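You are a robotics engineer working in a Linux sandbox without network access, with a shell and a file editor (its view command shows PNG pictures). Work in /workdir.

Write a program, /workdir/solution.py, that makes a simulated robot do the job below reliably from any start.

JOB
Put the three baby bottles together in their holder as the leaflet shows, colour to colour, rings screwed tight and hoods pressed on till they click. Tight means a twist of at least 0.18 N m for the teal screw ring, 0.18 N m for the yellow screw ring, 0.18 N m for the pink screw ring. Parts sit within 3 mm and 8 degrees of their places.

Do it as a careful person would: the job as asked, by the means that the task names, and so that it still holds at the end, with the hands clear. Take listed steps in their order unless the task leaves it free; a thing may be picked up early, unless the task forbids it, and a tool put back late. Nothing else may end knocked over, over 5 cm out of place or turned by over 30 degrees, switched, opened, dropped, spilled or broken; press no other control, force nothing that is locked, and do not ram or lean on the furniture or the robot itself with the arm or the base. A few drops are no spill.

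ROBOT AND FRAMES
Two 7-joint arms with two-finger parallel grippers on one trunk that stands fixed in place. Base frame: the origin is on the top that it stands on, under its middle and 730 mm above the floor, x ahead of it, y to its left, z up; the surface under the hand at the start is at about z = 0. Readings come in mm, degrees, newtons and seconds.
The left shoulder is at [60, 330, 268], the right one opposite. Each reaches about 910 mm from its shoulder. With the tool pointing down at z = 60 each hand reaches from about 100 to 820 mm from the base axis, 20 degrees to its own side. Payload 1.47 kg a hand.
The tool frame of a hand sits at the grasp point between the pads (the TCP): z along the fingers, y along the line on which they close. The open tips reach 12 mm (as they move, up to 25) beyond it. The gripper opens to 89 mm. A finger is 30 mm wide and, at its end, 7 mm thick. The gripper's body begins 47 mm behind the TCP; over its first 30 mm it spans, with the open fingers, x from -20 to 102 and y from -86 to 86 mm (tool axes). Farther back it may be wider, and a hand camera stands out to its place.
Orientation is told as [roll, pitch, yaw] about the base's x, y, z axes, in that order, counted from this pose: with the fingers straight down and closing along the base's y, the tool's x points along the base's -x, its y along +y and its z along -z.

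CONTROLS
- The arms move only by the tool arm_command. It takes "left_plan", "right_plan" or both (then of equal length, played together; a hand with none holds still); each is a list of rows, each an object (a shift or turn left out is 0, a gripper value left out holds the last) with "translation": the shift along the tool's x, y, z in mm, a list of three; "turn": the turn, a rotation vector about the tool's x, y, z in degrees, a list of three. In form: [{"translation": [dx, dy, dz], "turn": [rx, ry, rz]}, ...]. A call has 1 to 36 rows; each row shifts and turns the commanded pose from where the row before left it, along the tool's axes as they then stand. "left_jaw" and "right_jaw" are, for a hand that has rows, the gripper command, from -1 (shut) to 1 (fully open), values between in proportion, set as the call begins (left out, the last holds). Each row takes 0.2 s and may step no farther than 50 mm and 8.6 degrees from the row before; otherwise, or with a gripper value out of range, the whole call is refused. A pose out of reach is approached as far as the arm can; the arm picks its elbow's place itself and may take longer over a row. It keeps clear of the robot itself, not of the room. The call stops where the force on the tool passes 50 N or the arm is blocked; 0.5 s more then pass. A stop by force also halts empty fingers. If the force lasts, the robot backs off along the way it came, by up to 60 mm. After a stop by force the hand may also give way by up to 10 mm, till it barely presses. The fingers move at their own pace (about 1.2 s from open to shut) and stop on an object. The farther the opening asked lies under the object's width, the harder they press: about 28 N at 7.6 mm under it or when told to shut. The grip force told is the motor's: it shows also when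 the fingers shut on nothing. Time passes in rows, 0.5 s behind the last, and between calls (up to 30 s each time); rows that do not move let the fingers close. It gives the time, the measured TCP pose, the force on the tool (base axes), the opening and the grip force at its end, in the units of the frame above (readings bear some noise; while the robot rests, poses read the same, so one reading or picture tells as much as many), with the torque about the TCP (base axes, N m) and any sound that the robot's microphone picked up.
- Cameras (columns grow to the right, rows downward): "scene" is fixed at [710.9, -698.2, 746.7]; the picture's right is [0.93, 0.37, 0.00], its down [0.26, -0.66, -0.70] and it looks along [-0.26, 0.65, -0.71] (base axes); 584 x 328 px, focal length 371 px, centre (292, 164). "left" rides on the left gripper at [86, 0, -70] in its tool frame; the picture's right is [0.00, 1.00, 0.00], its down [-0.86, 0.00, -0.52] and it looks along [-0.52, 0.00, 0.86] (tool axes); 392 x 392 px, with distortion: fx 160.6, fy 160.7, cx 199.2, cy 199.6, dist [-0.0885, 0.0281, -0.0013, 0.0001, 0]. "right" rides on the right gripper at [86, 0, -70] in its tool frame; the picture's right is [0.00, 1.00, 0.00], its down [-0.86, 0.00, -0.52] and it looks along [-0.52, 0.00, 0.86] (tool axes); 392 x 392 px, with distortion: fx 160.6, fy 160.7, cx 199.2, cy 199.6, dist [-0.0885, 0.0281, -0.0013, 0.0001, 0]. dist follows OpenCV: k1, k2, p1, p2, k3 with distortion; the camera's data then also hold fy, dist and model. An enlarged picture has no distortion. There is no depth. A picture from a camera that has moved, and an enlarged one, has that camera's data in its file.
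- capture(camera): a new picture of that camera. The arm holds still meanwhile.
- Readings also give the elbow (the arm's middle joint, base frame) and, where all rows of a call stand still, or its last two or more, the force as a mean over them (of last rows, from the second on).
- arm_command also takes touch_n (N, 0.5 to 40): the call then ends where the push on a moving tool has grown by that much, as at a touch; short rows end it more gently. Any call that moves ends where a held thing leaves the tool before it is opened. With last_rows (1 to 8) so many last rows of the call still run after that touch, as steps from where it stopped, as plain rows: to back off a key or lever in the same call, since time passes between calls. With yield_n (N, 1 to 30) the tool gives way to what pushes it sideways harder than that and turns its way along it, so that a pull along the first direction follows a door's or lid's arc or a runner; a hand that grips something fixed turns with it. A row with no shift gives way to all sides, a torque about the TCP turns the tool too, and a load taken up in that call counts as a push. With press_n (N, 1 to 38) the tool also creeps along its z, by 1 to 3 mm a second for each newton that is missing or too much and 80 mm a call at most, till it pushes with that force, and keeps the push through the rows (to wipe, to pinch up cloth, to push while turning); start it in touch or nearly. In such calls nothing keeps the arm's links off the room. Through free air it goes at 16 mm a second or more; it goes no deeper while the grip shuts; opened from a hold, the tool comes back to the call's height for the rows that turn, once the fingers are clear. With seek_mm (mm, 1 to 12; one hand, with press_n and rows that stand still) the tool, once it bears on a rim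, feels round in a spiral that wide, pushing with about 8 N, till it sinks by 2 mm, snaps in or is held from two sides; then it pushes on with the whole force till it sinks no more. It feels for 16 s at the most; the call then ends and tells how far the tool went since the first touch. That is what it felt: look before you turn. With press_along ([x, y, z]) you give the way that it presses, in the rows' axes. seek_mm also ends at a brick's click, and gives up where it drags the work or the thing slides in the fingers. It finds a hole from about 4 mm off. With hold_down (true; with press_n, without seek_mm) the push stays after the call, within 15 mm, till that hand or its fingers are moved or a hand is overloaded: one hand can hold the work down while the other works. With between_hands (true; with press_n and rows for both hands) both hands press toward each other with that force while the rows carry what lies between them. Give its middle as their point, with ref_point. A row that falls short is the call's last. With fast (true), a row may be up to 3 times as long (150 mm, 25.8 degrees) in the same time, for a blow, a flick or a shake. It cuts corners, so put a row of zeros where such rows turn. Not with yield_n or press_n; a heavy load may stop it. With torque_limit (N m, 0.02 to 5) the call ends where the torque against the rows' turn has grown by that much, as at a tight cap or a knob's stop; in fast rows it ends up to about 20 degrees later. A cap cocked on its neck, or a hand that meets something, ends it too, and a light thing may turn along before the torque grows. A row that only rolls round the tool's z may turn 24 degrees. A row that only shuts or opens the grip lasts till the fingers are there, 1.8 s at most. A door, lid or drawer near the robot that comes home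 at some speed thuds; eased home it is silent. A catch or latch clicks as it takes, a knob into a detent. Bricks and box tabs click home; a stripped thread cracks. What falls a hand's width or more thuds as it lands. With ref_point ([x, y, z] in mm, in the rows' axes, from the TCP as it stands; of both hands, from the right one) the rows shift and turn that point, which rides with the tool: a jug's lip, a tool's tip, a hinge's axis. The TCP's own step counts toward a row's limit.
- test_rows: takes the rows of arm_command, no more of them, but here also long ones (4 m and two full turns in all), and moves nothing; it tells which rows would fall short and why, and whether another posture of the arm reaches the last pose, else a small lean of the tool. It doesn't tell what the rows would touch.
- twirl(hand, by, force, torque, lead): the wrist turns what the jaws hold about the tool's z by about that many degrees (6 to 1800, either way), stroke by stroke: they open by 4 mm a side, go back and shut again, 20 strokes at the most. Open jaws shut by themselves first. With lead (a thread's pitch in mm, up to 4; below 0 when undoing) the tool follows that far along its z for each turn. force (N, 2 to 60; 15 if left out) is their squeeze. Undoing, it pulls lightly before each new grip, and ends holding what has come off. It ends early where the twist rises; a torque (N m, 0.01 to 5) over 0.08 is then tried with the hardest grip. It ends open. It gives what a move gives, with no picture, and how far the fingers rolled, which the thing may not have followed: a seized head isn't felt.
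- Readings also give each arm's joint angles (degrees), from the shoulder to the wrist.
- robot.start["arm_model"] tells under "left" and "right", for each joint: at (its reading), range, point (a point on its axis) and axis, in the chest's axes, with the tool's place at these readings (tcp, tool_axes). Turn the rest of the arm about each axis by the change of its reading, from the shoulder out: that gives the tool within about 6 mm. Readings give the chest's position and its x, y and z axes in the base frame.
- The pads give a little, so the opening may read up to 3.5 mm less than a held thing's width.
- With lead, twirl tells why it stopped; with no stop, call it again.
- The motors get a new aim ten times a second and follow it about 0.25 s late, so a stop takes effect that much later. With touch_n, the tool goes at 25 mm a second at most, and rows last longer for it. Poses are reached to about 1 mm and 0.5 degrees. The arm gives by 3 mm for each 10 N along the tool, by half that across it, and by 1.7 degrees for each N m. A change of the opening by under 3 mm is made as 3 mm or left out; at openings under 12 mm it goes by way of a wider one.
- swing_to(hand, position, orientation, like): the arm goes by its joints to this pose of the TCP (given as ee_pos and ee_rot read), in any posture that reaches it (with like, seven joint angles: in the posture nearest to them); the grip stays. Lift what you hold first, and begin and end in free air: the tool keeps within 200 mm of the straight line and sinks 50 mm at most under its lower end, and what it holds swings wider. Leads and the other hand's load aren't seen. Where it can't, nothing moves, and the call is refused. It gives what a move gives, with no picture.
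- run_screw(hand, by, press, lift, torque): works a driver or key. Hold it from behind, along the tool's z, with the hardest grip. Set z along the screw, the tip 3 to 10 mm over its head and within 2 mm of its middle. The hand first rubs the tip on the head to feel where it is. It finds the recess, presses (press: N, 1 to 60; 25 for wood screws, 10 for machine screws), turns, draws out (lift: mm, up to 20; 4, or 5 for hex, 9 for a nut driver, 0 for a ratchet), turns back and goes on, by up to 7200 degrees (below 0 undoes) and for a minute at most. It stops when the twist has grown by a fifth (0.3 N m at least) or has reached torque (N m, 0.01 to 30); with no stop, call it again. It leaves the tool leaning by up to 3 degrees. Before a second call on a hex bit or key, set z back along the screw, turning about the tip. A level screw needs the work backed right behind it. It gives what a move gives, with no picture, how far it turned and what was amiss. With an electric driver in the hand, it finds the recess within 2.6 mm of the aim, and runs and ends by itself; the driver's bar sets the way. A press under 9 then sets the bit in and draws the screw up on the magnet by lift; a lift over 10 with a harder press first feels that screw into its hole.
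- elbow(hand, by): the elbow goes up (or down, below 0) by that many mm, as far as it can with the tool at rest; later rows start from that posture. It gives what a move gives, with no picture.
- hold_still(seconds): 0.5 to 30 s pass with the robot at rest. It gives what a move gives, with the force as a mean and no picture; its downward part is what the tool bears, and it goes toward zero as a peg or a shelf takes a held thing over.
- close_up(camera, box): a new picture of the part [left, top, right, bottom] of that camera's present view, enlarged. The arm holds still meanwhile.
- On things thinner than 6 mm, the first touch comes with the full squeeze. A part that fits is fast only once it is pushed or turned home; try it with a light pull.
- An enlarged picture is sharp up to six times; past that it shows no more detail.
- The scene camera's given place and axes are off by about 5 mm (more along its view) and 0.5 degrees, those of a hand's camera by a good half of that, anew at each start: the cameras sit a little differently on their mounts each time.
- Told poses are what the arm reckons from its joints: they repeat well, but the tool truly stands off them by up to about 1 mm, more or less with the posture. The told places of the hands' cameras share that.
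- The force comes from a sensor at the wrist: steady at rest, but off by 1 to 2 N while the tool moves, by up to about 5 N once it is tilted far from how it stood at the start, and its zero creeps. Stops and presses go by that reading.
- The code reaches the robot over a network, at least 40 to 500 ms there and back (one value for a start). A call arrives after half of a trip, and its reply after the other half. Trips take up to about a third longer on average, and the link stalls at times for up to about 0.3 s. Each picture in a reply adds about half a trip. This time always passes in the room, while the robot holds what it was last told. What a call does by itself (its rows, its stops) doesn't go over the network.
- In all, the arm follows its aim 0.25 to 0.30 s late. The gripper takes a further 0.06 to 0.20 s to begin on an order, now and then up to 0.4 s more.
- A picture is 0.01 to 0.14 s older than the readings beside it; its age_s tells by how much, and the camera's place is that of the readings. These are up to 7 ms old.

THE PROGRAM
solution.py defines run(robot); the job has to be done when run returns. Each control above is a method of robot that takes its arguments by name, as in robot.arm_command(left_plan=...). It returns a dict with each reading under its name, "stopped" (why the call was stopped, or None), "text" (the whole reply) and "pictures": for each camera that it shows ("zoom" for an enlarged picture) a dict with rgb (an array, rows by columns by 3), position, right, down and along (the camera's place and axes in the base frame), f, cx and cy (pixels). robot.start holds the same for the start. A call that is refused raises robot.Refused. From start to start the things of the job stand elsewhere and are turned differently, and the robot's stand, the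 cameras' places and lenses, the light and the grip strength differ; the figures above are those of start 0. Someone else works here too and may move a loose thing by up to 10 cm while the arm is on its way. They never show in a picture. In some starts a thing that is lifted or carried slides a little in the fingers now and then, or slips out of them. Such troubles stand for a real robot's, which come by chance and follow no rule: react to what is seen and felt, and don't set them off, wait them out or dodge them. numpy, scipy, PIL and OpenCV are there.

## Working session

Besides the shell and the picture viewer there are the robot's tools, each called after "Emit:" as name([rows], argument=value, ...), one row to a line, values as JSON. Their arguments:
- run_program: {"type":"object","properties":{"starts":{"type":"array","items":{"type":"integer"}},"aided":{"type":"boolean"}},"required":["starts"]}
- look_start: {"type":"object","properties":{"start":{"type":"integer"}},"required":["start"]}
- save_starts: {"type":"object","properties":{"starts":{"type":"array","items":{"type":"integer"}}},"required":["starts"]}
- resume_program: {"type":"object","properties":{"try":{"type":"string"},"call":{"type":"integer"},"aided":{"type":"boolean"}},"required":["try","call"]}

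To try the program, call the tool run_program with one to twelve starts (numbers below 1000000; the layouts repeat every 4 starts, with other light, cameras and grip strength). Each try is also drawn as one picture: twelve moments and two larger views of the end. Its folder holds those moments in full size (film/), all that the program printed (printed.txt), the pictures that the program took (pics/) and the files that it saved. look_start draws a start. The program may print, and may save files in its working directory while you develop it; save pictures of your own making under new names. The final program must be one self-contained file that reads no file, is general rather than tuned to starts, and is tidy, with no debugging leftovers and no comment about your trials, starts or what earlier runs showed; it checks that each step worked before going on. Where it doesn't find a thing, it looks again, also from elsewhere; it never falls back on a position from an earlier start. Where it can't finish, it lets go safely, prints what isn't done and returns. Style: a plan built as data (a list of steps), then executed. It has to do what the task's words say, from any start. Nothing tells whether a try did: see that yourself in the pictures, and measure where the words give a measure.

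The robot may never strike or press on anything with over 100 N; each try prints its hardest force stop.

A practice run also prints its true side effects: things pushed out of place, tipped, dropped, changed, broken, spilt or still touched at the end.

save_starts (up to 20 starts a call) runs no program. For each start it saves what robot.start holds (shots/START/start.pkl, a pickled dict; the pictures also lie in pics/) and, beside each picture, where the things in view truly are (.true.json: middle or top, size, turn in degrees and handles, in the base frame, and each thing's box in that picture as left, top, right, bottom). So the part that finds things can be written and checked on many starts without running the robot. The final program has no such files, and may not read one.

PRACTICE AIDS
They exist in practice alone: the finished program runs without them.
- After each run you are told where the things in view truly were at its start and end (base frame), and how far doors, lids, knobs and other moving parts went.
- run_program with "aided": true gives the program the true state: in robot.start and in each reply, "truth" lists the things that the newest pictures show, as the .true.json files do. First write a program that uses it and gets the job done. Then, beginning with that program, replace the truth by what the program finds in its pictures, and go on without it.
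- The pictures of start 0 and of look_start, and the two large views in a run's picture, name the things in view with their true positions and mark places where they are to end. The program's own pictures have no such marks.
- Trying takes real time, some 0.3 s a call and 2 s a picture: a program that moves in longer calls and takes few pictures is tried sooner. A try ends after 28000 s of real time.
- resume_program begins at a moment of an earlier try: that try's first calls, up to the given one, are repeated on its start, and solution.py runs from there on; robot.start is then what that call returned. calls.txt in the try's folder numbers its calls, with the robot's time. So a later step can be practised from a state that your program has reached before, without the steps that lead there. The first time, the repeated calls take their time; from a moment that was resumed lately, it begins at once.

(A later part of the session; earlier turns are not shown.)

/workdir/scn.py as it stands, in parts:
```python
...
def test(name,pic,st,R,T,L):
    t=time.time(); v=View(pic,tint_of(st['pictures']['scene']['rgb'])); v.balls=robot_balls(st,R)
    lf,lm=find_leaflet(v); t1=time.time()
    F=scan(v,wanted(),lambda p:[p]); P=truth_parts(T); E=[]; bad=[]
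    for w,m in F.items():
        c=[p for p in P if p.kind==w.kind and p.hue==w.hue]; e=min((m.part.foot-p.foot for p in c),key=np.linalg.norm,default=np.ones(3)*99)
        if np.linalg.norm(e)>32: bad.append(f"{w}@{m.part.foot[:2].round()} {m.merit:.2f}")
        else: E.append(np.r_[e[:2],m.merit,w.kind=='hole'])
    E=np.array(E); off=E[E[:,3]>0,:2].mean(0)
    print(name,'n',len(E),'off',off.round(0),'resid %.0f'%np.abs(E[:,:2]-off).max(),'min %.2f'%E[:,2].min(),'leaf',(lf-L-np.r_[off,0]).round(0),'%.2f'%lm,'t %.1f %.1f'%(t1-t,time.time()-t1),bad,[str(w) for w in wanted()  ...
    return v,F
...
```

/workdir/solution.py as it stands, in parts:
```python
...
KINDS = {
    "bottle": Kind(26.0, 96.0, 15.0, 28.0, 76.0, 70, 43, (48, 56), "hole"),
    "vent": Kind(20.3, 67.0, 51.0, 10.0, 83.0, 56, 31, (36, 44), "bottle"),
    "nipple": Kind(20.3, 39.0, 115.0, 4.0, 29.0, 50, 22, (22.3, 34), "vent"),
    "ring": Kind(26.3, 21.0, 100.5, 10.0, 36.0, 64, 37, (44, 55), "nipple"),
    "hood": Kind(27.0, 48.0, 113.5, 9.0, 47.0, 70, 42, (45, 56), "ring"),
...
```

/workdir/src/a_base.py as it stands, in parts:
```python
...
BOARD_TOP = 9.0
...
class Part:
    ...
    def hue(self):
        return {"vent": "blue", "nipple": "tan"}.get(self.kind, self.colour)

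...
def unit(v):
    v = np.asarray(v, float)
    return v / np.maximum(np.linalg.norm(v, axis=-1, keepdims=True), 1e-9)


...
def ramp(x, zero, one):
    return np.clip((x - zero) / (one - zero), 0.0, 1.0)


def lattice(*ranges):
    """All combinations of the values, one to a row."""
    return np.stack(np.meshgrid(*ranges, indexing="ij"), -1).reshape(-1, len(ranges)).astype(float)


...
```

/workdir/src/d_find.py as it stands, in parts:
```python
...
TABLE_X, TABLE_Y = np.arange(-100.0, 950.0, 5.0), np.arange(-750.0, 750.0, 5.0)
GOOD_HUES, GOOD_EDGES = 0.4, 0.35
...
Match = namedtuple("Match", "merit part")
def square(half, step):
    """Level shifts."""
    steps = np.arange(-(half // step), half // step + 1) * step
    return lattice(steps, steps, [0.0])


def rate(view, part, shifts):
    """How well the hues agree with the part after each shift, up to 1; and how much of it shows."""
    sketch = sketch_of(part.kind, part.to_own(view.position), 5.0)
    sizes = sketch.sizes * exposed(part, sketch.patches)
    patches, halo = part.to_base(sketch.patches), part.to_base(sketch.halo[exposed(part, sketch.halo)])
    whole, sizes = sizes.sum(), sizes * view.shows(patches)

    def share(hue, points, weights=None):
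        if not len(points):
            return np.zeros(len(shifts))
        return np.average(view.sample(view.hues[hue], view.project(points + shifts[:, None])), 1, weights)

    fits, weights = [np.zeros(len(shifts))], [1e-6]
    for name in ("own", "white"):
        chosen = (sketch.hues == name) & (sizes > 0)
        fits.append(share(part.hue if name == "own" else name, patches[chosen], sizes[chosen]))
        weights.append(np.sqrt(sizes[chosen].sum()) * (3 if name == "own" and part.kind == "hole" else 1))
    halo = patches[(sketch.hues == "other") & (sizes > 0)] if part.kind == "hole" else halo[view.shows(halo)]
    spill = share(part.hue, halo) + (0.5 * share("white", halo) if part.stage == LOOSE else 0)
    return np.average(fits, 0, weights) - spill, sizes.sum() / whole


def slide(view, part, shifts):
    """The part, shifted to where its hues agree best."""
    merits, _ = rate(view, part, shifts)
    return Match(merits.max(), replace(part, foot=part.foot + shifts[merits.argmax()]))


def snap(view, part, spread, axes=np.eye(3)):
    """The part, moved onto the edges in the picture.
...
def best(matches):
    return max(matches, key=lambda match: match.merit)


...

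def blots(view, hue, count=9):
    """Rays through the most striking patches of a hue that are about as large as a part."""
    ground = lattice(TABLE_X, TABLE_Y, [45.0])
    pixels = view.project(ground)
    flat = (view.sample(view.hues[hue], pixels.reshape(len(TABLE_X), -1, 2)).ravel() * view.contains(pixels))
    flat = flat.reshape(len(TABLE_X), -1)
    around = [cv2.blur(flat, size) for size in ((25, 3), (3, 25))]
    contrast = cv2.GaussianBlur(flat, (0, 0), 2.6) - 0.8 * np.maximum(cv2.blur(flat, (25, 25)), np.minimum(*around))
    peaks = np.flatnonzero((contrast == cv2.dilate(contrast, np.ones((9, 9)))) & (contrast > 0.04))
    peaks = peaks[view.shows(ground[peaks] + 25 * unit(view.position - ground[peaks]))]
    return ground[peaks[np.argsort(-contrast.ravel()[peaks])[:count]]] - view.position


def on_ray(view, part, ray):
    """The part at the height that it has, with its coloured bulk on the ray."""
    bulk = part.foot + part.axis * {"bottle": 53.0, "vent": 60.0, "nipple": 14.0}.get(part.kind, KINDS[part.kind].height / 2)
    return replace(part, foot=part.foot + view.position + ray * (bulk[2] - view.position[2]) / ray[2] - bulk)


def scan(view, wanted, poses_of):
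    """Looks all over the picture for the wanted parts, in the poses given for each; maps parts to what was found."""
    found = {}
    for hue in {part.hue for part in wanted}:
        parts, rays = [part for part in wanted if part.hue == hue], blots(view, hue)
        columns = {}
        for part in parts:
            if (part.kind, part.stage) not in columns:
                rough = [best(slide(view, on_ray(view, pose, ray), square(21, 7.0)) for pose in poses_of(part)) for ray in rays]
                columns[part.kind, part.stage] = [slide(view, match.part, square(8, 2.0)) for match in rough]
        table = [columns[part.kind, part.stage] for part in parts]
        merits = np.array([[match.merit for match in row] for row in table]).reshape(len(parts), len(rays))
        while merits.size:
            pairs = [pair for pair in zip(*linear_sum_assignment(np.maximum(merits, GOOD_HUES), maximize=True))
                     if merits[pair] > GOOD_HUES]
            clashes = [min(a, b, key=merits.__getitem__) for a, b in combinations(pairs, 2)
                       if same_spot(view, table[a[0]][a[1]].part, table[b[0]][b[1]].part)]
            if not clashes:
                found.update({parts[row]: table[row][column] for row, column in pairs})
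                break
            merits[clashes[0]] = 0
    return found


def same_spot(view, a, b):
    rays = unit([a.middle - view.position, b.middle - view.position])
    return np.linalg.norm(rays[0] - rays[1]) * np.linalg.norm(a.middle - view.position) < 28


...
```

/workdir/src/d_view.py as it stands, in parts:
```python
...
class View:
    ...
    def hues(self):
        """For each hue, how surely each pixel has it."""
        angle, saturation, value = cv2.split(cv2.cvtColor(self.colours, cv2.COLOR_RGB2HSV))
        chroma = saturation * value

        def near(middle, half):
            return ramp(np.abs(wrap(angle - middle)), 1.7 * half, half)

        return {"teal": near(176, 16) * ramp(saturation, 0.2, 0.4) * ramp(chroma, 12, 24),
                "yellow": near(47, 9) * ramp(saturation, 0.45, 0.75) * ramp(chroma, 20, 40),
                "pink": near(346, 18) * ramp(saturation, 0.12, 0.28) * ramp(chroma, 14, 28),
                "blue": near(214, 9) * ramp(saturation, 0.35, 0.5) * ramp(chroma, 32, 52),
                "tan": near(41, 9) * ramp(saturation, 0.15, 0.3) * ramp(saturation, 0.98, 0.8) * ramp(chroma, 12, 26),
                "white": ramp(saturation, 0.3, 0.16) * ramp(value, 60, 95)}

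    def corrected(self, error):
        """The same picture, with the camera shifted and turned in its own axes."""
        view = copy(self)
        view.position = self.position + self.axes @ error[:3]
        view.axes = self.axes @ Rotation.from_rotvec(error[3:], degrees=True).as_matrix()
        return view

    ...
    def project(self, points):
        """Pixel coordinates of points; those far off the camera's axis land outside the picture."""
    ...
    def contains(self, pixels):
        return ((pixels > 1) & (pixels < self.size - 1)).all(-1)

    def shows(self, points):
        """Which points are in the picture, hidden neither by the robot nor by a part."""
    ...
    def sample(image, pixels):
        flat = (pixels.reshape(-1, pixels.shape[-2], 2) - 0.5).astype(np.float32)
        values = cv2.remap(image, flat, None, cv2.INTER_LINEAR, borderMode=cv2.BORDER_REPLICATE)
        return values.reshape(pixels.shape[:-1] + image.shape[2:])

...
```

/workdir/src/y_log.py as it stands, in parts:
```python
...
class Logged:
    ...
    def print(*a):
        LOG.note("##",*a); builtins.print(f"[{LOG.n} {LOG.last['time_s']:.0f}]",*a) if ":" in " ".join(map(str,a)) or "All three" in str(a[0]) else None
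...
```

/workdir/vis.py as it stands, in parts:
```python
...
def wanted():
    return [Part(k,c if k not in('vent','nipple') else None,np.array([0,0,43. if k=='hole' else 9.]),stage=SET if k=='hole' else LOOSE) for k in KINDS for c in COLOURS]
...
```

View /workdir/pics/m.png

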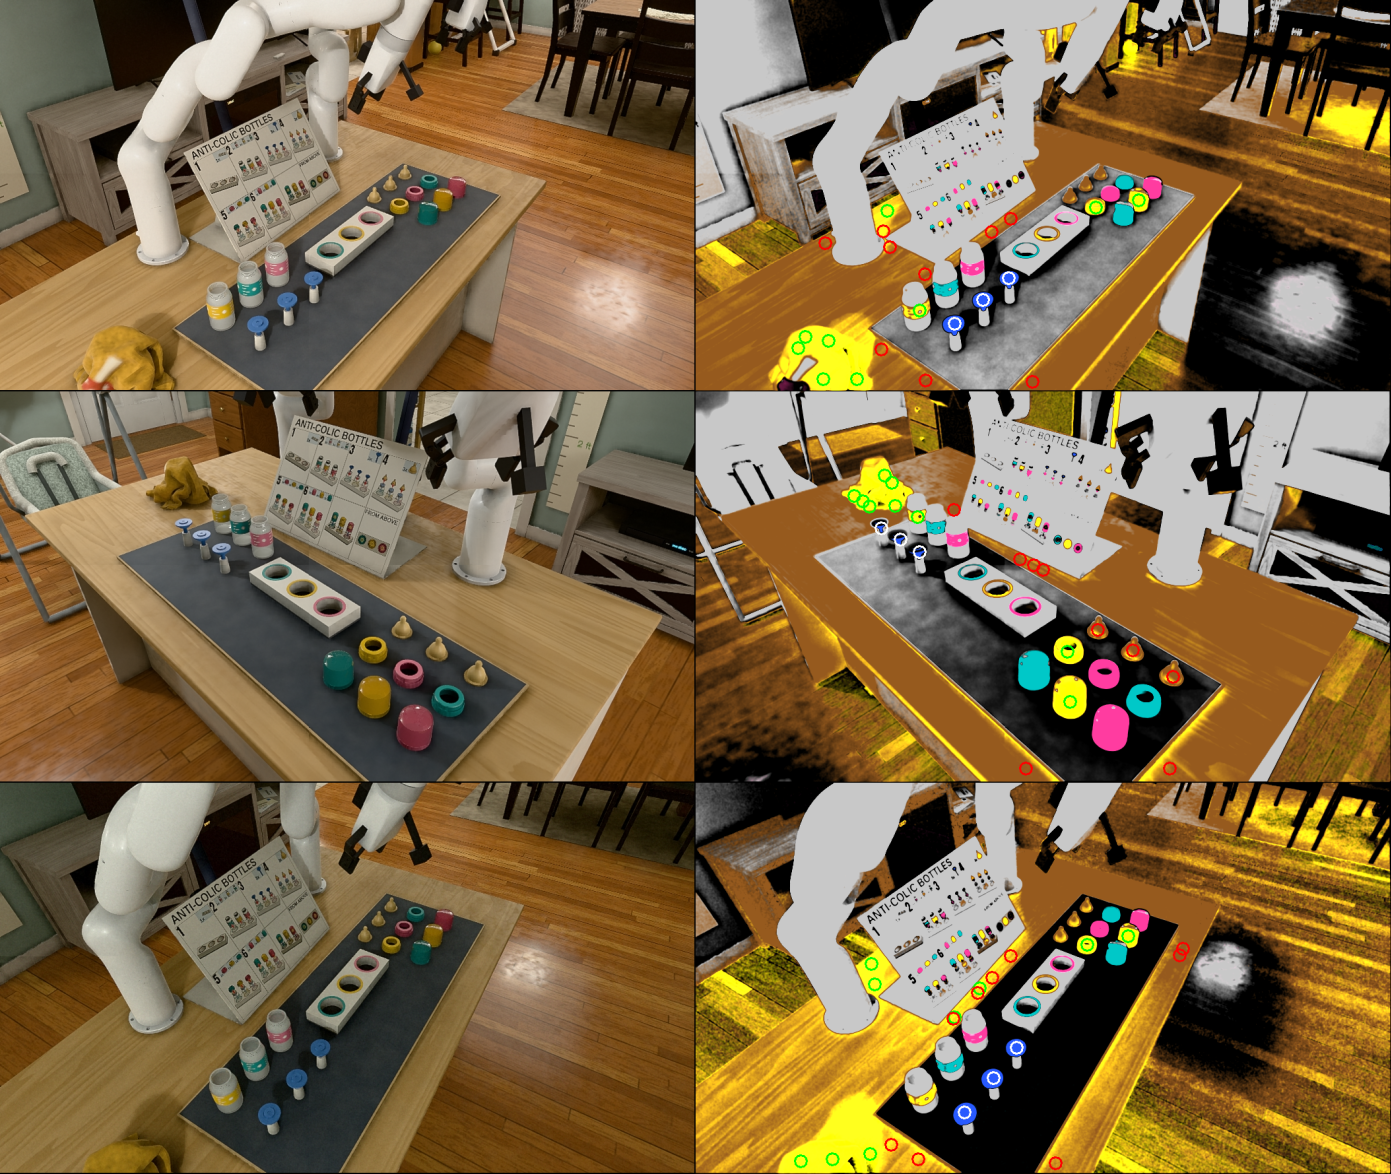

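```bash
cd /workdir && python3 - <<'E'
s=open('src/d_view.py').read()
a=s.index('        return {"teal": near'); b=s.index('    def corrected')
s=s[:a]+'''        pale = max(70.0, 0.46 * np.percentile(value, 95))
        warm = ramp(saturation, 0.15, 0.3) * ramp(chroma, 12, 26)
        return {"teal": near(176, 16) * ramp(saturation, 0.15, 0.35) * ramp(chroma, 12, 24),
                "pink": near(346, 16) * ramp(saturation, 0.1, 0.25) * ramp(chroma, 14, 28),
                "blue": near(214, 10) * ramp(saturation, 0.25, 0.42) * ramp(chroma, 28, 46),
                "yellow": near(48, 9) * warm * ramp(saturation, 0.0, 0.7),
                "tan": near(41, 9) * warm * ramp(saturation, 1.0, 0.8),
                "warm": near(36, 18) * warm,
                "white": ramp(saturation, 0.28, 0.15) * ramp(value, 0.85 * pale, 1.15 * pale)}

'''+s[b:]
open('src/d_view.py','w').write(s)
s=open('src/d_find.py').read()
s=s.replace('''    spill = share(part.hue, halo) + (0.5 * share("white", halo) if part.stage == LOOSE else 0)
''','''    spill = share("warm" if part.hue in ("tan", "yellow") else part.hue, halo)
    if part.kind == "bottle" and part.stage == LOOSE:
        spill += 0.5 * share("white", halo)
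''')
a=s.index('def blots'); b=s.index('def on_ray')
s=s[:a]+'''def blots(view, hue, count=30):
    """Rays through the most striking patches of a hue that are about as large as a part."""
    ground = lattice(TABLE_X, TABLE_Y, [45.0])
    pixels = view.project(ground).reshape(len(TABLE_X), -1, 2)
    here, around = (view.sample(view.hues[name], pixels) for name in (hue, "warm" if hue in ("tan", "yellow") else hue))
    contrast = cv2.GaussianBlur(here, (0, 0), 2.4) * ramp(cv2.blur(around, (21, 21)), 0.75, 0.3) ** 2 * view.contains(pixels)
    peaks = np.flatnonzero((contrast == cv2.dilate(contrast, np.ones((9, 9)))) & (contrast > 0.05))
    peaks = peaks[view.shows(ground[peaks] + 25 * unit(view.position - ground[peaks]))]
    return ground[peaks[np.argsort(-contrast.ravel()[peaks])[:count]]] - view.position


'''+s[b:]
a=s.index('def scan'); b=s.index('def same_spot')
s=s[:a]+'''def scan(view, wanted, poses_of):
    """Looks all over the picture for the wanted parts, in the poses given for each; maps parts to what was found."""
    rays = [(hue, ray) for hue in {part.hue for part in wanted} for ray in blots(view, hue)]
    known, merits = {}, np.zeros((len(wanted), len(rays)))
    for row, part in enumerate(wanted):
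        for column, (hue, ray) in enumerate(rays):
            key = part.kind, part.stage, column
            if hue == part.hue and key not in known:
                shifts = square(0.85 * KINDS[part.kind].radius, 5.5)
                match = best(slide(view, on_ray(view, pose, ray), shifts) for pose in poses_of(part))
                known[key] = slide(view, match.part, square(6, 2.0)) if match.merit > GOOD_HUES / 2 else match
            merits[row, column] = known[key].merit if hue == part.hue else 0.0
    while True:
        found = {(row, column): known[wanted[row].kind, wanted[row].stage, column]
                 for row, column in zip(*linear_sum_assignment(np.maximum(merits, GOOD_HUES), maximize=True))
                 if merits[row, column] > GOOD_HUES}
        clashes = [min(a, b, key=merits.__getitem__) for a, b in combinations(found, 2)
                   if same_spot(view, found[a].part, found[b].part)]
        if not clashes:
            return {wanted[row]: match for (row, _), match in found.items()}
        merits[clashes[0]] = 0.0


'''+s[b:]
open('src/d_find.py','w').write(s)
s=open('scn.py').read()
s=s.replace("np.linalg.norm(e)>32","np.linalg.norm(e)>42").replace("F=scan(v,wanted(),","Wd=wanted(); F=scan(v,Wd,").replace("[str(w) for w in wanted() if not any(str(w)==str(x) for x in F)]","[str(w) for w in Wd if w not in F]")
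open('scn.py','w').write(s)
E
export OMP_NUM_THREADS=1; python3 scn.py 0 > /tmp/a.txt 2>&1 & python3 scn.py 1 > /tmp/b.txt 2>&1; wait; cat /tmp/a.txt /tmp/b.txt | cut -c1-220
```

```text
0 n 15 off [-7.  1.] resid 6 min 0.58 leaf [ -3. -10.   0.] 0.55 t 0.5 1.9 ['yellow hood@[448. 165.] 0.74', 'yellow hole@[  35. -332.] 1.00'] ['yellow ring']
2 n 14 off [-2.  6.] resid 7 min 0.52 leaf [-3.  1.  1.] 0.67 t 0.4 1.8 ['yellow hood@[270.  95.] 0.77'] ['teal ring', 'yellow ring', 'yellow hole']
4 n 14 off [ 11. -10.] resid 25 min 0.45 leaf [ 10. -13.   0.] 0.57 t 0.4 1.7 ['yellow ring@[533. 282.] 0.40', 'yellow hood@[474. 140.] 0.64'] ['yellow hole', 'pink hole']
6 n 17 off [ 8. -0.] resid 13 min 0.50 leaf [ 4. -3. -1.] 0.65 t 0.4 1.9 [] ['yellow hole']
8 n 15 off [-3. 17.] resid 13 min 0.53 leaf [-2. -8.  1.] 0.57 t 0.4 1.5 ['yellow hood@[455. 180.] 0.72'] ['yellow ring', 'yellow hole']
10 n 15 off [-4. -3.] resid 13 min 0.52 leaf [-5.  0.  0.] 0.63 t 0.3 1.7 ['yellow hood@[266.  87.] 0.74'] ['yellow ring', 'yellow hole']
12 n 17 off [3. 1.] resid 10 min 0.43 leaf [-1. -4. -2.] 0.54 t 0.3 1.6 [] ['yellow hole']
14 n 15 off [3. 3.] resid 7 min 0.49 leaf [ 7. -4. -0.] 0.69 t 0.3 1.6 ['yellow hood@[277.  91.] 0.68'] ['yellow ring', 'yellow hole']
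16 n 17 off [  3. -20.] resid 6 min 0.49 leaf [ 0. -7. -0.] 0.62 t 0.4 1.7 [] ['yellow hole']
18 n 15 off [-7. -2.] resid 7 min 0.53 leaf [ 3. -4.  0.] 0.68 t 0.3 1.7 ['yellow hood@[263.  88.] 0.69'] ['yellow ring', 'yellow hole']
022_start1 n 17 off [-16.  13.] resid 8 min 0.52 leaf [-2.  3.  1.] 0.62 t 0.3 1.8 [] ['yellow bottle']
025_start4 n 17 off [ 14. -17.] resid 17 min 0.55 leaf [13. -9.  1.] 0.59 t 0.3 1.5 ['yellow hole@[ 442. -673.] 0.44'] []
025_start6 n 17 off [ 9. -1.] resid 6 min 0.56 leaf [ 5. -0. -1.] 0.66 t 0.3 1.9 ['nipple@[  15. -375.] 1.00'] []
025_start8 n 17 off [-3. 15.] resid 4 min 0.61 leaf [-1. -6.  0.] 0.59 t 0.3 1.8 ['yellow hole@[ -41. -273.] 1.00'] []
025_start10 n 18 off [-4. -4.] resid 4 min 0.62 leaf [-6.  2.  0.] 0.71 t 0.3 2.0 [] []
1 n 16 off [-16.  12.] resid 10 min 0.46 leaf [-2.  5.  1.] 0.59 t 0.4 1.8 [] ['yellow bottle', 'yellow hole']
3 n 16 off [-2.  0.] resid 7 min 0.49 leaf [-9. 42.  0.] 0.44 t 0.4 1.6 ['yellow hole@[   4. -414.] 1.00'] ['yellow bottle']
5 n 13 off [-12.   6.] resid 8 min 0.47 leaf [ -1. -12.   0.] 0.56 t 0.3 1.5 ['nipple@[-109.  408.] 0.62', 'yellow hood@[431. 227.] 0.65', 'yellow hole@[  40. -332.] 1.00'] ['teal ring', 'yellow ring']
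7 n 14 off [  6. -13.] resid 8 min 0.45 leaf [-1.  6.  0.] 0.42 t 0.3 1.5 [] ['yellow bottle', 'vent', 'vent', 'yellow hole']
9 n 16 off [2. 9.] resid 6 min 0.60 leaf [-1.  7. -0.] 0.50 t 0.3 1.6 ['yellow hole@[ 65. 345.] 0.41'] ['yellow bottle']
11 n 17 off [-4.  1.] resid 12 min 0.51 leaf [ 52. -44.  -5.] 0.41 t 0.3 1.9 [] ['yellow hole']
13 n 14 off [5. 7.] resid 11 min 0.41 leaf [ 2. -7. -0.] 0.63 t 0.4 1.7 ['nipple@[-4. 43.] 0.61', 'yellow hood@[454. 222.] 0.75'] ['yellow ring', 'yellow hole']
15 n 16 off [ -6. -10.] resid 4 min 0.46 leaf [-4. 10. -0.] 0.56 t 0.4 1.5 [] ['yellow bottle', 'yellow hole']
17 n 15 off [4. 4.] resid 7 min 0.60 leaf [-3. -4.  0.] 0.56 t 0.3 1.7 ['yellow hood@[450. 226.] 0.67', 'yellow hole@[273. 279.] 1.00'] ['yellow ring']
19 n 16 off [ 6. -1.] resid 16 min 0.44 leaf [11. -0. -0.] 0.57 t 0.3 1.8 ['nipple@[ 306. -100.] 0.63'] ['yellow hole']
022_start2 n 16 off [-0.  5.] resid 9 min 0.56 leaf [-3. -0.  1.] 0.72 t 0.4 1.9 ['yellow hood@[270.  95.] 0.78'] ['yellow ring']
025_start5 n 15 off [-11.   2.] resid 5 min 0.64 leaf [-2. -7.  1.] 0.62 t 0.3 1.6 ['yellow hood@[432. 229.] 0.79'] ['yellow ring', 'yellow hole']
025_start7 n 17 off [  6. -11.] resid 4 min 0.45 leaf [ 8. 21.  5.] 0.47 t 0.3 1.8 [] ['yellow bottle']
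025_start9 n 17 off [1. 9.] resid 4 min 0.63 leaf [0. 5. 0.] 0.59 t 0.4 1.6 [] ['yellow bottle']
025_start11 n 18 off [-4.  1.] resid 12 min 0.57 leaf [ 42. -39.  -4.] 0.47 t 0.4 1.8 [] []
```

```bash
cd /workdir && python3 - <<'E'
s=open('src/d_view.py').read()
s=s.replace('''"yellow": near(48, 9) * warm * ramp(saturation, 0.0, 0.7),''','''"yellow": near(47, 10) * warm * ramp(saturation * angle, 22, 33),''')
s=s.replace('''                "warm": near(36, 18) * warm,
''','''                "warm": near(38, 16) * warm,
                "slate": near(220, 35) * ramp(value, 15, 25) * ramp(value, 1.3 * pale, pale) * ramp(saturation, 0.0, 0.06),
''')
open('src/d_view.py','w').write(s)
s=open('src/a_base.py').read()
s=s.replace('''        return {"vent": "blue", "nipple": "tan"}.get(self.kind, self.colour)''','''        """The thin yellow rim of a hole may look as pale as wood."""
        if (self.kind, self.colour) == ("hole", "yellow"):
            return "warm"
        return {"vent": "blue", "nipple": "tan"}.get(self.kind, self.colour)''')
open('src/a_base.py','w').write(s)
s=open('src/d_find.py').read()
s=s.replace('''    spill = share("warm" if part.hue in ("tan", "yellow") else part.hue, halo)
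''','''    spill = share("warm" if part.hue == "tan" else part.hue, halo)
''')
s=s.replace('''    return np.average(fits, 0, weights) - spill, sizes.sum() / whole''','''    shown = sizes.sum() / whole
    return (np.average(fits, 0, weights) - spill) * min(1.0, shown / 0.5), shown''')
a=s.index('def blots'); b=s.index('def on_ray')
s=s[:a]+'''def table_grid(view, height):
    ground = lattice(TABLE_X, TABLE_Y, [height]).reshape(len(TABLE_X), -1, 3)
    return ground, view.project(ground)


def find_board(view):
    """Corners of the dark board that the parts are laid out on."""
    ground, pixels = table_grid(view, BOARD_TOP)
    dark = (view.sample(view.hues["slate"], pixels) * view.contains(pixels) > 0.5).astype(np.uint8)
    _, labels = cv2.connectedComponents(cv2.morphologyEx(dark, cv2.MORPH_OPEN, np.ones((5, 5))))
    largest = labels == np.bincount(labels.ravel(), labels.ravel() > 0).argmax()
    return cv2.boxPoints(cv2.minAreaRect(ground[largest][:, :2].astype(np.float32)))


def inside(corners, point):
    """How far a point lies inside an outline; below zero it is outside."""
    return cv2.pointPolygonTest(corners, (float(point[0]), float(point[1])), True)


def blots(view, hue, board, count=16):
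    """Rays through the most striking patches of a hue that are about as large as a part; those on the board first."""
    ground, pixels = table_grid(view, 35.0)
    here = view.sample(view.hues[hue], pixels)
    contrast = cv2.GaussianBlur(here, (0, 0), 2.2) * ramp(cv2.blur(here, (25, 25)), 0.9, 0.3) * view.contains(pixels)
    peaks = (contrast == cv2.dilate(contrast, np.ones((7, 7)))) & (contrast > 0.05)
    spots = ground[peaks]
    merits = contrast[peaks] + [inside(board, spot) > 0 for spot in spots]
    spots = spots[np.argsort(-merits)]
    return spots[view.shows(spots + 60 * unit(view.position - spots))][:count] - view.position


'''+s[b:]
s=s.replace("def scan(view, wanted, poses_of):","def scan(view, wanted, poses_of, board):").replace("blots(view, hue)]","blots(view, hue, board)]")
s=s.replace('''                known[key] = slide(view, match.part, square(6, 2.0)) if match.merit > GOOD_HUES / 2 else match
''','''                if match.merit > GOOD_HUES / 2:
                    match = slide(view, match.part, square(6, 2.0))
                    support = snap(view, match.part, (2, 2, 0, 0, 0, 0, 0)).merit
                    match = Match(0.7 * match.merit + 0.5 * support - 0.2 * (inside(board, match.part.middle) < 0), match.part)
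                known[key] = match
''')
open('src/d_find.py','w').write(s)
s=open('scn.py').read()
s=s.replace("lambda p:[p])","lambda p:[p],B)").replace("t1=time.time()","B=find_board(v); t1=time.time()").replace("print(name,'n'","print(name,np.linalg.norm(np.diff(B[:3],axis=0),axis=1).astype(int),'n'")
open('scn.py','w').write(s)
E
export OMP_NUM_THREADS=1; python3 scn.py 0 > /tmp/a.txt 2>&1 & python3 scn.py 1 > /tmp/b.txt 2>&1; wait; cat /tmp/a.txt /tmp/b.txt | cut -c1-220 | sed 's/off.*resid/r/'
```

```text
0 [894 324] n 18 r 8 min 0.58 leaf [-2. -9.  0.] 0.55 t 0.4 2.6 [] []
2 [901 318] n 18 r 10 min 0.53 leaf [-4.  1.  1.] 0.67 t 0.4 2.6 [] []
4 [310 871] n 17 r 18 min 0.56 leaf [  8. -11.   0.] 0.57 t 0.4 2.6 [] ['yellow hole']
6 [892 321] n 18 r 7 min 0.65 leaf [ 3. -3. -1.] 0.65 t 0.3 3.2 [] []
8 [320 805] n 18 r 14 min 0.53 leaf [-2. -7.  1.] 0.57 t 0.3 2.7 [] []
10 [647 233] n 18 r 10 min 0.47 leaf [-4.  1.  0.] 0.63 t 0.3 2.9 [] []
12 [320 896] n 18 r 8 min 0.56 leaf [-1. -4. -2.] 0.54 t 0.3 2.8 [] []
14 [742 233] n 18 r 9 min 0.48 leaf [ 6. -4. -0.] 0.69 t 0.3 2.7 [] []
16 [320 890] n 18 r 5 min 0.56 leaf [ 0. -5. -0.] 0.62 t 0.3 2.8 [] []
18 [933 304] n 15 r 4 min 0.50 leaf [ 2. -3.  0.] 0.68 t 0.3 3.0 [] ['nipple', 'nipple', 'nipple']
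022_start1 [897 326] n 18 r 7 min 0.73 leaf [-2.  3.  1.] 0.62 t 0.3 3.5 [] []
025_start4 [319 882] n 18 r 12 min 0.68 leaf [13. -8.  1.] 0.59 t 0.4 2.8 [] []
025_start6 [894 321] n 18 r 6 min 0.90 leaf [ 5. -0. -1.] 0.66 t 0.4 3.7 [] []
025_start8 [319 897] n 18 r 6 min 0.78 leaf [-1. -5.  0.] 0.59 t 0.4 3.0 [] []
025_start10 [661 243] n 18 r 3 min 0.72 leaf [-6.  2.  0.] 0.71 t 0.4 3.5 [] []
/workdir/scn.py:10: RuntimeWarning: Mean of empty slice.
  E=np.array(E); off=E[E[:,3]>0,:2].mean(0)
numpy/_core/_methods.py:136: RuntimeWarning: invalid value encountered in divide
  ret = um.true_divide(
1 [889 319] n 18 r 9 min 0.53 leaf [-2.  4.  1.] 0.59 t 0.4 2.9 [] []
3 [320 905] n 18 r 8 min 0.52 leaf [-10.  42.   0.] 0.44 t 0.3 2.7 [] []
5 [310 890] n 18 r 11 min 0.43 leaf [ -2. -11.   0.] 0.56 t 0.3 2.2 [] []
7 [319 834] n 16 r 6 min 0.50 leaf [-1.  4.  0.] 0.42 t 0.4 2.5 [] ['yellow bottle', 'vent']
9 [894 320] n 18 r 5 min 0.53 leaf [-1.  6. -0.] 0.50 t 0.3 2.7 [] []
11 [281 952] n 15 r 6 min 0.51 leaf [ 51. -43.  -5.] 0.41 t 0.3 2.8 [] ['nipple', 'nipple', 'nipple']
13 [310 885] n 18 r 10 min 0.48 leaf [ 1. -5. -0.] 0.63 t 0.3 2.4 [] []
15 [172 876] n 14 r nan min 0.45 leaf [nan nan -0.] 0.56 t 0.3 2.4 [] ['yellow bottle', 'teal hole', 'yellow hole', 'pink hole']
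17 [315 740] n 18 r 7 min 0.55 leaf [-3. -4.  0.] 0.56 t 0.3 2.6 [] []
19 [271 917] n 13 r 19 min 0.56 leaf [12. -3. -0.] 0.57 t 0.3 2.7 [] ['nipple', 'nipple', 'nipple', 'yellow hole', 'pink hole']
022_start2 [908 325] n 18 r 5 min 0.75 leaf [-3.  1.  1.] 0.72 t 0.4 2.8 [] []
025_start5 [901 319] n 18 r 4 min 0.59 leaf [-2. -7.  1.] 0.62 t 0.4 2.7 [] []
025_start7 [325 835] n 17 r 4 min 0.42 leaf [ 8. 21.  5.] 0.47 t 0.3 3.3 [] ['vent']
025_start9 [899 324] n 18 r 3 min 0.73 leaf [-0.  5.  0.] 0.59 t 0.3 3.5 [] []
025_start11 [291 958] n 15 r 6 min 0.68 leaf [ 42. -39.  -4.] 0.47 t 0.3 3.6 [] ['nipple', 'nipple', 'nipple']
```

```bash
cd /workdir; ls; ls src runs; cat build.sh; wc -l src/*; cat src/a_base.py
```

```text
__pycache__
acc.py
acc2.py
bt.sh
build.sh
calib.pkl
col.py
dm.py
e1.py
e10.py
e11.py
e12.py
e13.py
e2.py
e3.py
e4.py
e5.py
e6.py
e7.py
e8.py
e9.py
fit1.py
fit2.py
hm.py
kin.py
kin2.py
lg.sh
lib.py
mk.sh
mock.py
mocks.sh
montage.py
ov.py
pics
rect.py
runs
scn.py
shots
show.py
solution.py
src
start0
t1.py
t2.py
t3.py
t4.py
t5.py
t6.py
t7.py
t8.py
vis.py
runs:
002_start1
003_start1
004_start1
005_start1
006_start1
007_start1
008_start1
009_start1
010_start1
011_start1
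012_start1
013_start1
014_start1
015_start0
015_start1
015_start2
015_start3
016_start2
017_start1
018_start1
019_start1
020_start1
021_start1
022_start1
022_start2
023_start1
024_start1
025_start10
025_start11
025_start4
025_start5
025_start6
025_start7
025_start8
025_start9
026_start6

src:
a_base.py
b_arm.py
c_motion.py
d_find.py
d_view.py
e_steps.py
x_truth.py
y_log.py
z_exp.py
#!/bin/bash
cd /workdir/src
out=/workdir/solution.py; : > $out
for f in "$@"; do cat $f >> $out; echo >> $out; done
python3 -m py_compile $out
  156 src/a_base.py
  166 src/b_arm.py
  284 src/c_motion.py
  186 src/d_find.py
  276 src/d_view.py
  347 src/e_steps.py
   94 src/x_truth.py
   34 src/y_log.py
   17 src/z_exp.py
 1560 total
"""Puts three vented baby bottles together in their holder.

Lengths are in mm and angles in degrees, in the robot's base frame unless said otherwise.
A pose is a pair (position, axes), with the tool's x, y and z as the columns of axes.
"""
from collections import namedtuple
from copy import copy
from dataclasses import dataclass, field, replace
from functools import cache, cached_property
from itertools import combinations

import cv2
import numpy as np
from scipy.optimize import linear_sum_assignment
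from scipy.spatial.transform import Rotation

HANDS = ("left", "right")
COLOURS = ("teal", "yellow", "pink")
UP = np.array([0.0, 0.0, 1.0])

BOARD_TOP = 9.0
HOLDER_TOP = 43.0
HOLE_SPACING = 86.0
LEAFLET_WIDTH, LEAFLET_LENGTH, LEAFLET_LEAN = 414.0, 305.0, 28.5
PITCH = 3.0
TWIST_ASKED = 0.18
TWIST_AIMED = 0.27

# radius, height: the part's bulk.  seat: height of its foot when it is in place.
# entry: how far above that it meets the narrow opening or rim that guides it.
# grip: height of the grasp point over its foot.  wide, shut: jaw openings round it and on it.
# width: the range of openings that shows that it is held.  onto: what it is set on.
Kind = namedtuple("Kind", "radius height seat entry grip wide shut width onto")
KINDS = {
    "bottle": Kind(26.0, 96.0, 15.0, 28.0, 76.0, 70, 43, (48, 56), "hole"),
    "vent": Kind(20.3, 67.0, 51.0, 10.0, 83.0, 56, 31, (36, 44), "bottle"),
    "nipple": Kind(20.3, 39.0, 115.0, 4.0, 29.0, 50, 22, (22.3, 34), "vent"),
    "ring": Kind(26.3, 21.0, 100.5, 10.0, 36.0, 64, 37, (44, 55), "nipple"),
    "hood": Kind(27.0, 48.0, 113.5, 9.0, 47.0, 70, 42, (45, 56), "ring"),
    "hole": Kind(44.0, 0.0, HOLDER_TOP, None, None, None, None, None, None),
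}


class Trouble(Exception):
    """Something did not go as planned."""


class Moved(Trouble):
    """A thing is not where it was last seen."""


# How far a part has come: a hood is fast once it has clicked, a ring once it is tight.
LOOSE, SET, RUN_DOWN, FAST = range(4)


@dataclass(eq=False)
class Part:
    """A round thing: foot is the middle of its underside, axis points from there to its top."""
    kind: str
    colour: str
    foot: np.ndarray
    axis: np.ndarray = field(default_factory=UP.copy)
    stage: int = LOOSE
    held: bool = False
    squeeze: np.ndarray = field(default_factory=np.eye(3).copy)

    def __str__(self):
        return f"{self.colour} {self.kind}" if self.colour else self.kind

    @property
    def hue(self):
        """The thin yellow rim of a hole may look as pale as wood."""
        if (self.kind, self.colour) == ("hole", "yellow"):
            return "warm"
        return {"vent": "blue", "nipple": "tan"}.get(self.kind, self.colour)

    @property
    def middle(self):
        return self.foot + self.axis * KINDS[self.kind].height / 2

    @property
    def upright(self):
        return slant(self.axis) < 15

    @property
    def frame(self):
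        across = unit(np.cross(self.axis, [0.31, 0.95, 0.02]))
        return self.squeeze @ np.stack([across, np.cross(self.axis, across), self.axis], 1)

    def to_base(self, points):
        return self.foot + points @ self.frame.T

    def to_own(self, points):
        return (points - self.foot) @ np.linalg.inv(self.frame).T


# ---------------------------------------------------------------- geometry

def unit(v):
    v = np.asarray(v, float)
    return v / np.maximum(np.linalg.norm(v, axis=-1, keepdims=True), 1e-9)


def wrap(angle):
    return (angle + 180.0) % 360.0 - 180.0


def ramp(x, zero, one):
    return np.clip((x - zero) / (one - zero), 0.0, 1.0)


def lattice(*ranges):
    """All combinations of the values, one to a row."""
    return np.stack(np.meshgrid(*ranges, indexing="ij"), -1).reshape(-1, len(ranges)).astype(float)


def azimuth(v):
    return np.degrees(np.arctan2(v[..., 1], v[..., 0]))


def level(heading):
    """The level direction with this azimuth."""
    a = np.radians(heading)
    return np.stack([np.cos(a), np.sin(a), 0.0 * a], -1)


def spin(axis, angle):
    return Rotation.from_rotvec(np.multiply.outer(angle, unit(axis)), degrees=True).as_matrix()


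def slant(axis):
    """Angle between a direction and the vertical."""
    return float(np.degrees(np.arccos(np.clip(axis[2], -1.0, 1.0))))


def pointing_down(heading=0.0, lean=0.0):
    """Tool axes with the camera towards heading; a lean swings the wrist over to that side."""
    return spin(UP, heading) @ np.diag([1.0, -1.0, -1.0]) @ spin([0, 1, 0], -lean)


def axes_of(rpy):
    return Rotation.from_euler("xyz", rpy, degrees=True).as_matrix() @ pointing_down(180.0)


def rpy_of(axes):
    return Rotation.from_matrix(axes @ pointing_down(180.0).T).as_euler("xyz", degrees=True)


def leaflet_frame(place):
    """Middle of the leaflet and its axes (across, up the sheet, out of it).

    Its place is the middle of its lower edge (x, y) and the heading that it faces.
    """
    heading, lean = place[..., 2], np.radians(LEAFLET_LEAN)
    across, rise = level(heading + 90.0), UP * np.cos(lean) - level(heading) * np.sin(lean)
    return place * [1, 1, 0] + 2 * UP + rise * LEAFLET_LENGTH / 2, np.stack([across, rise, np.cross(across, rise)], -1)
```

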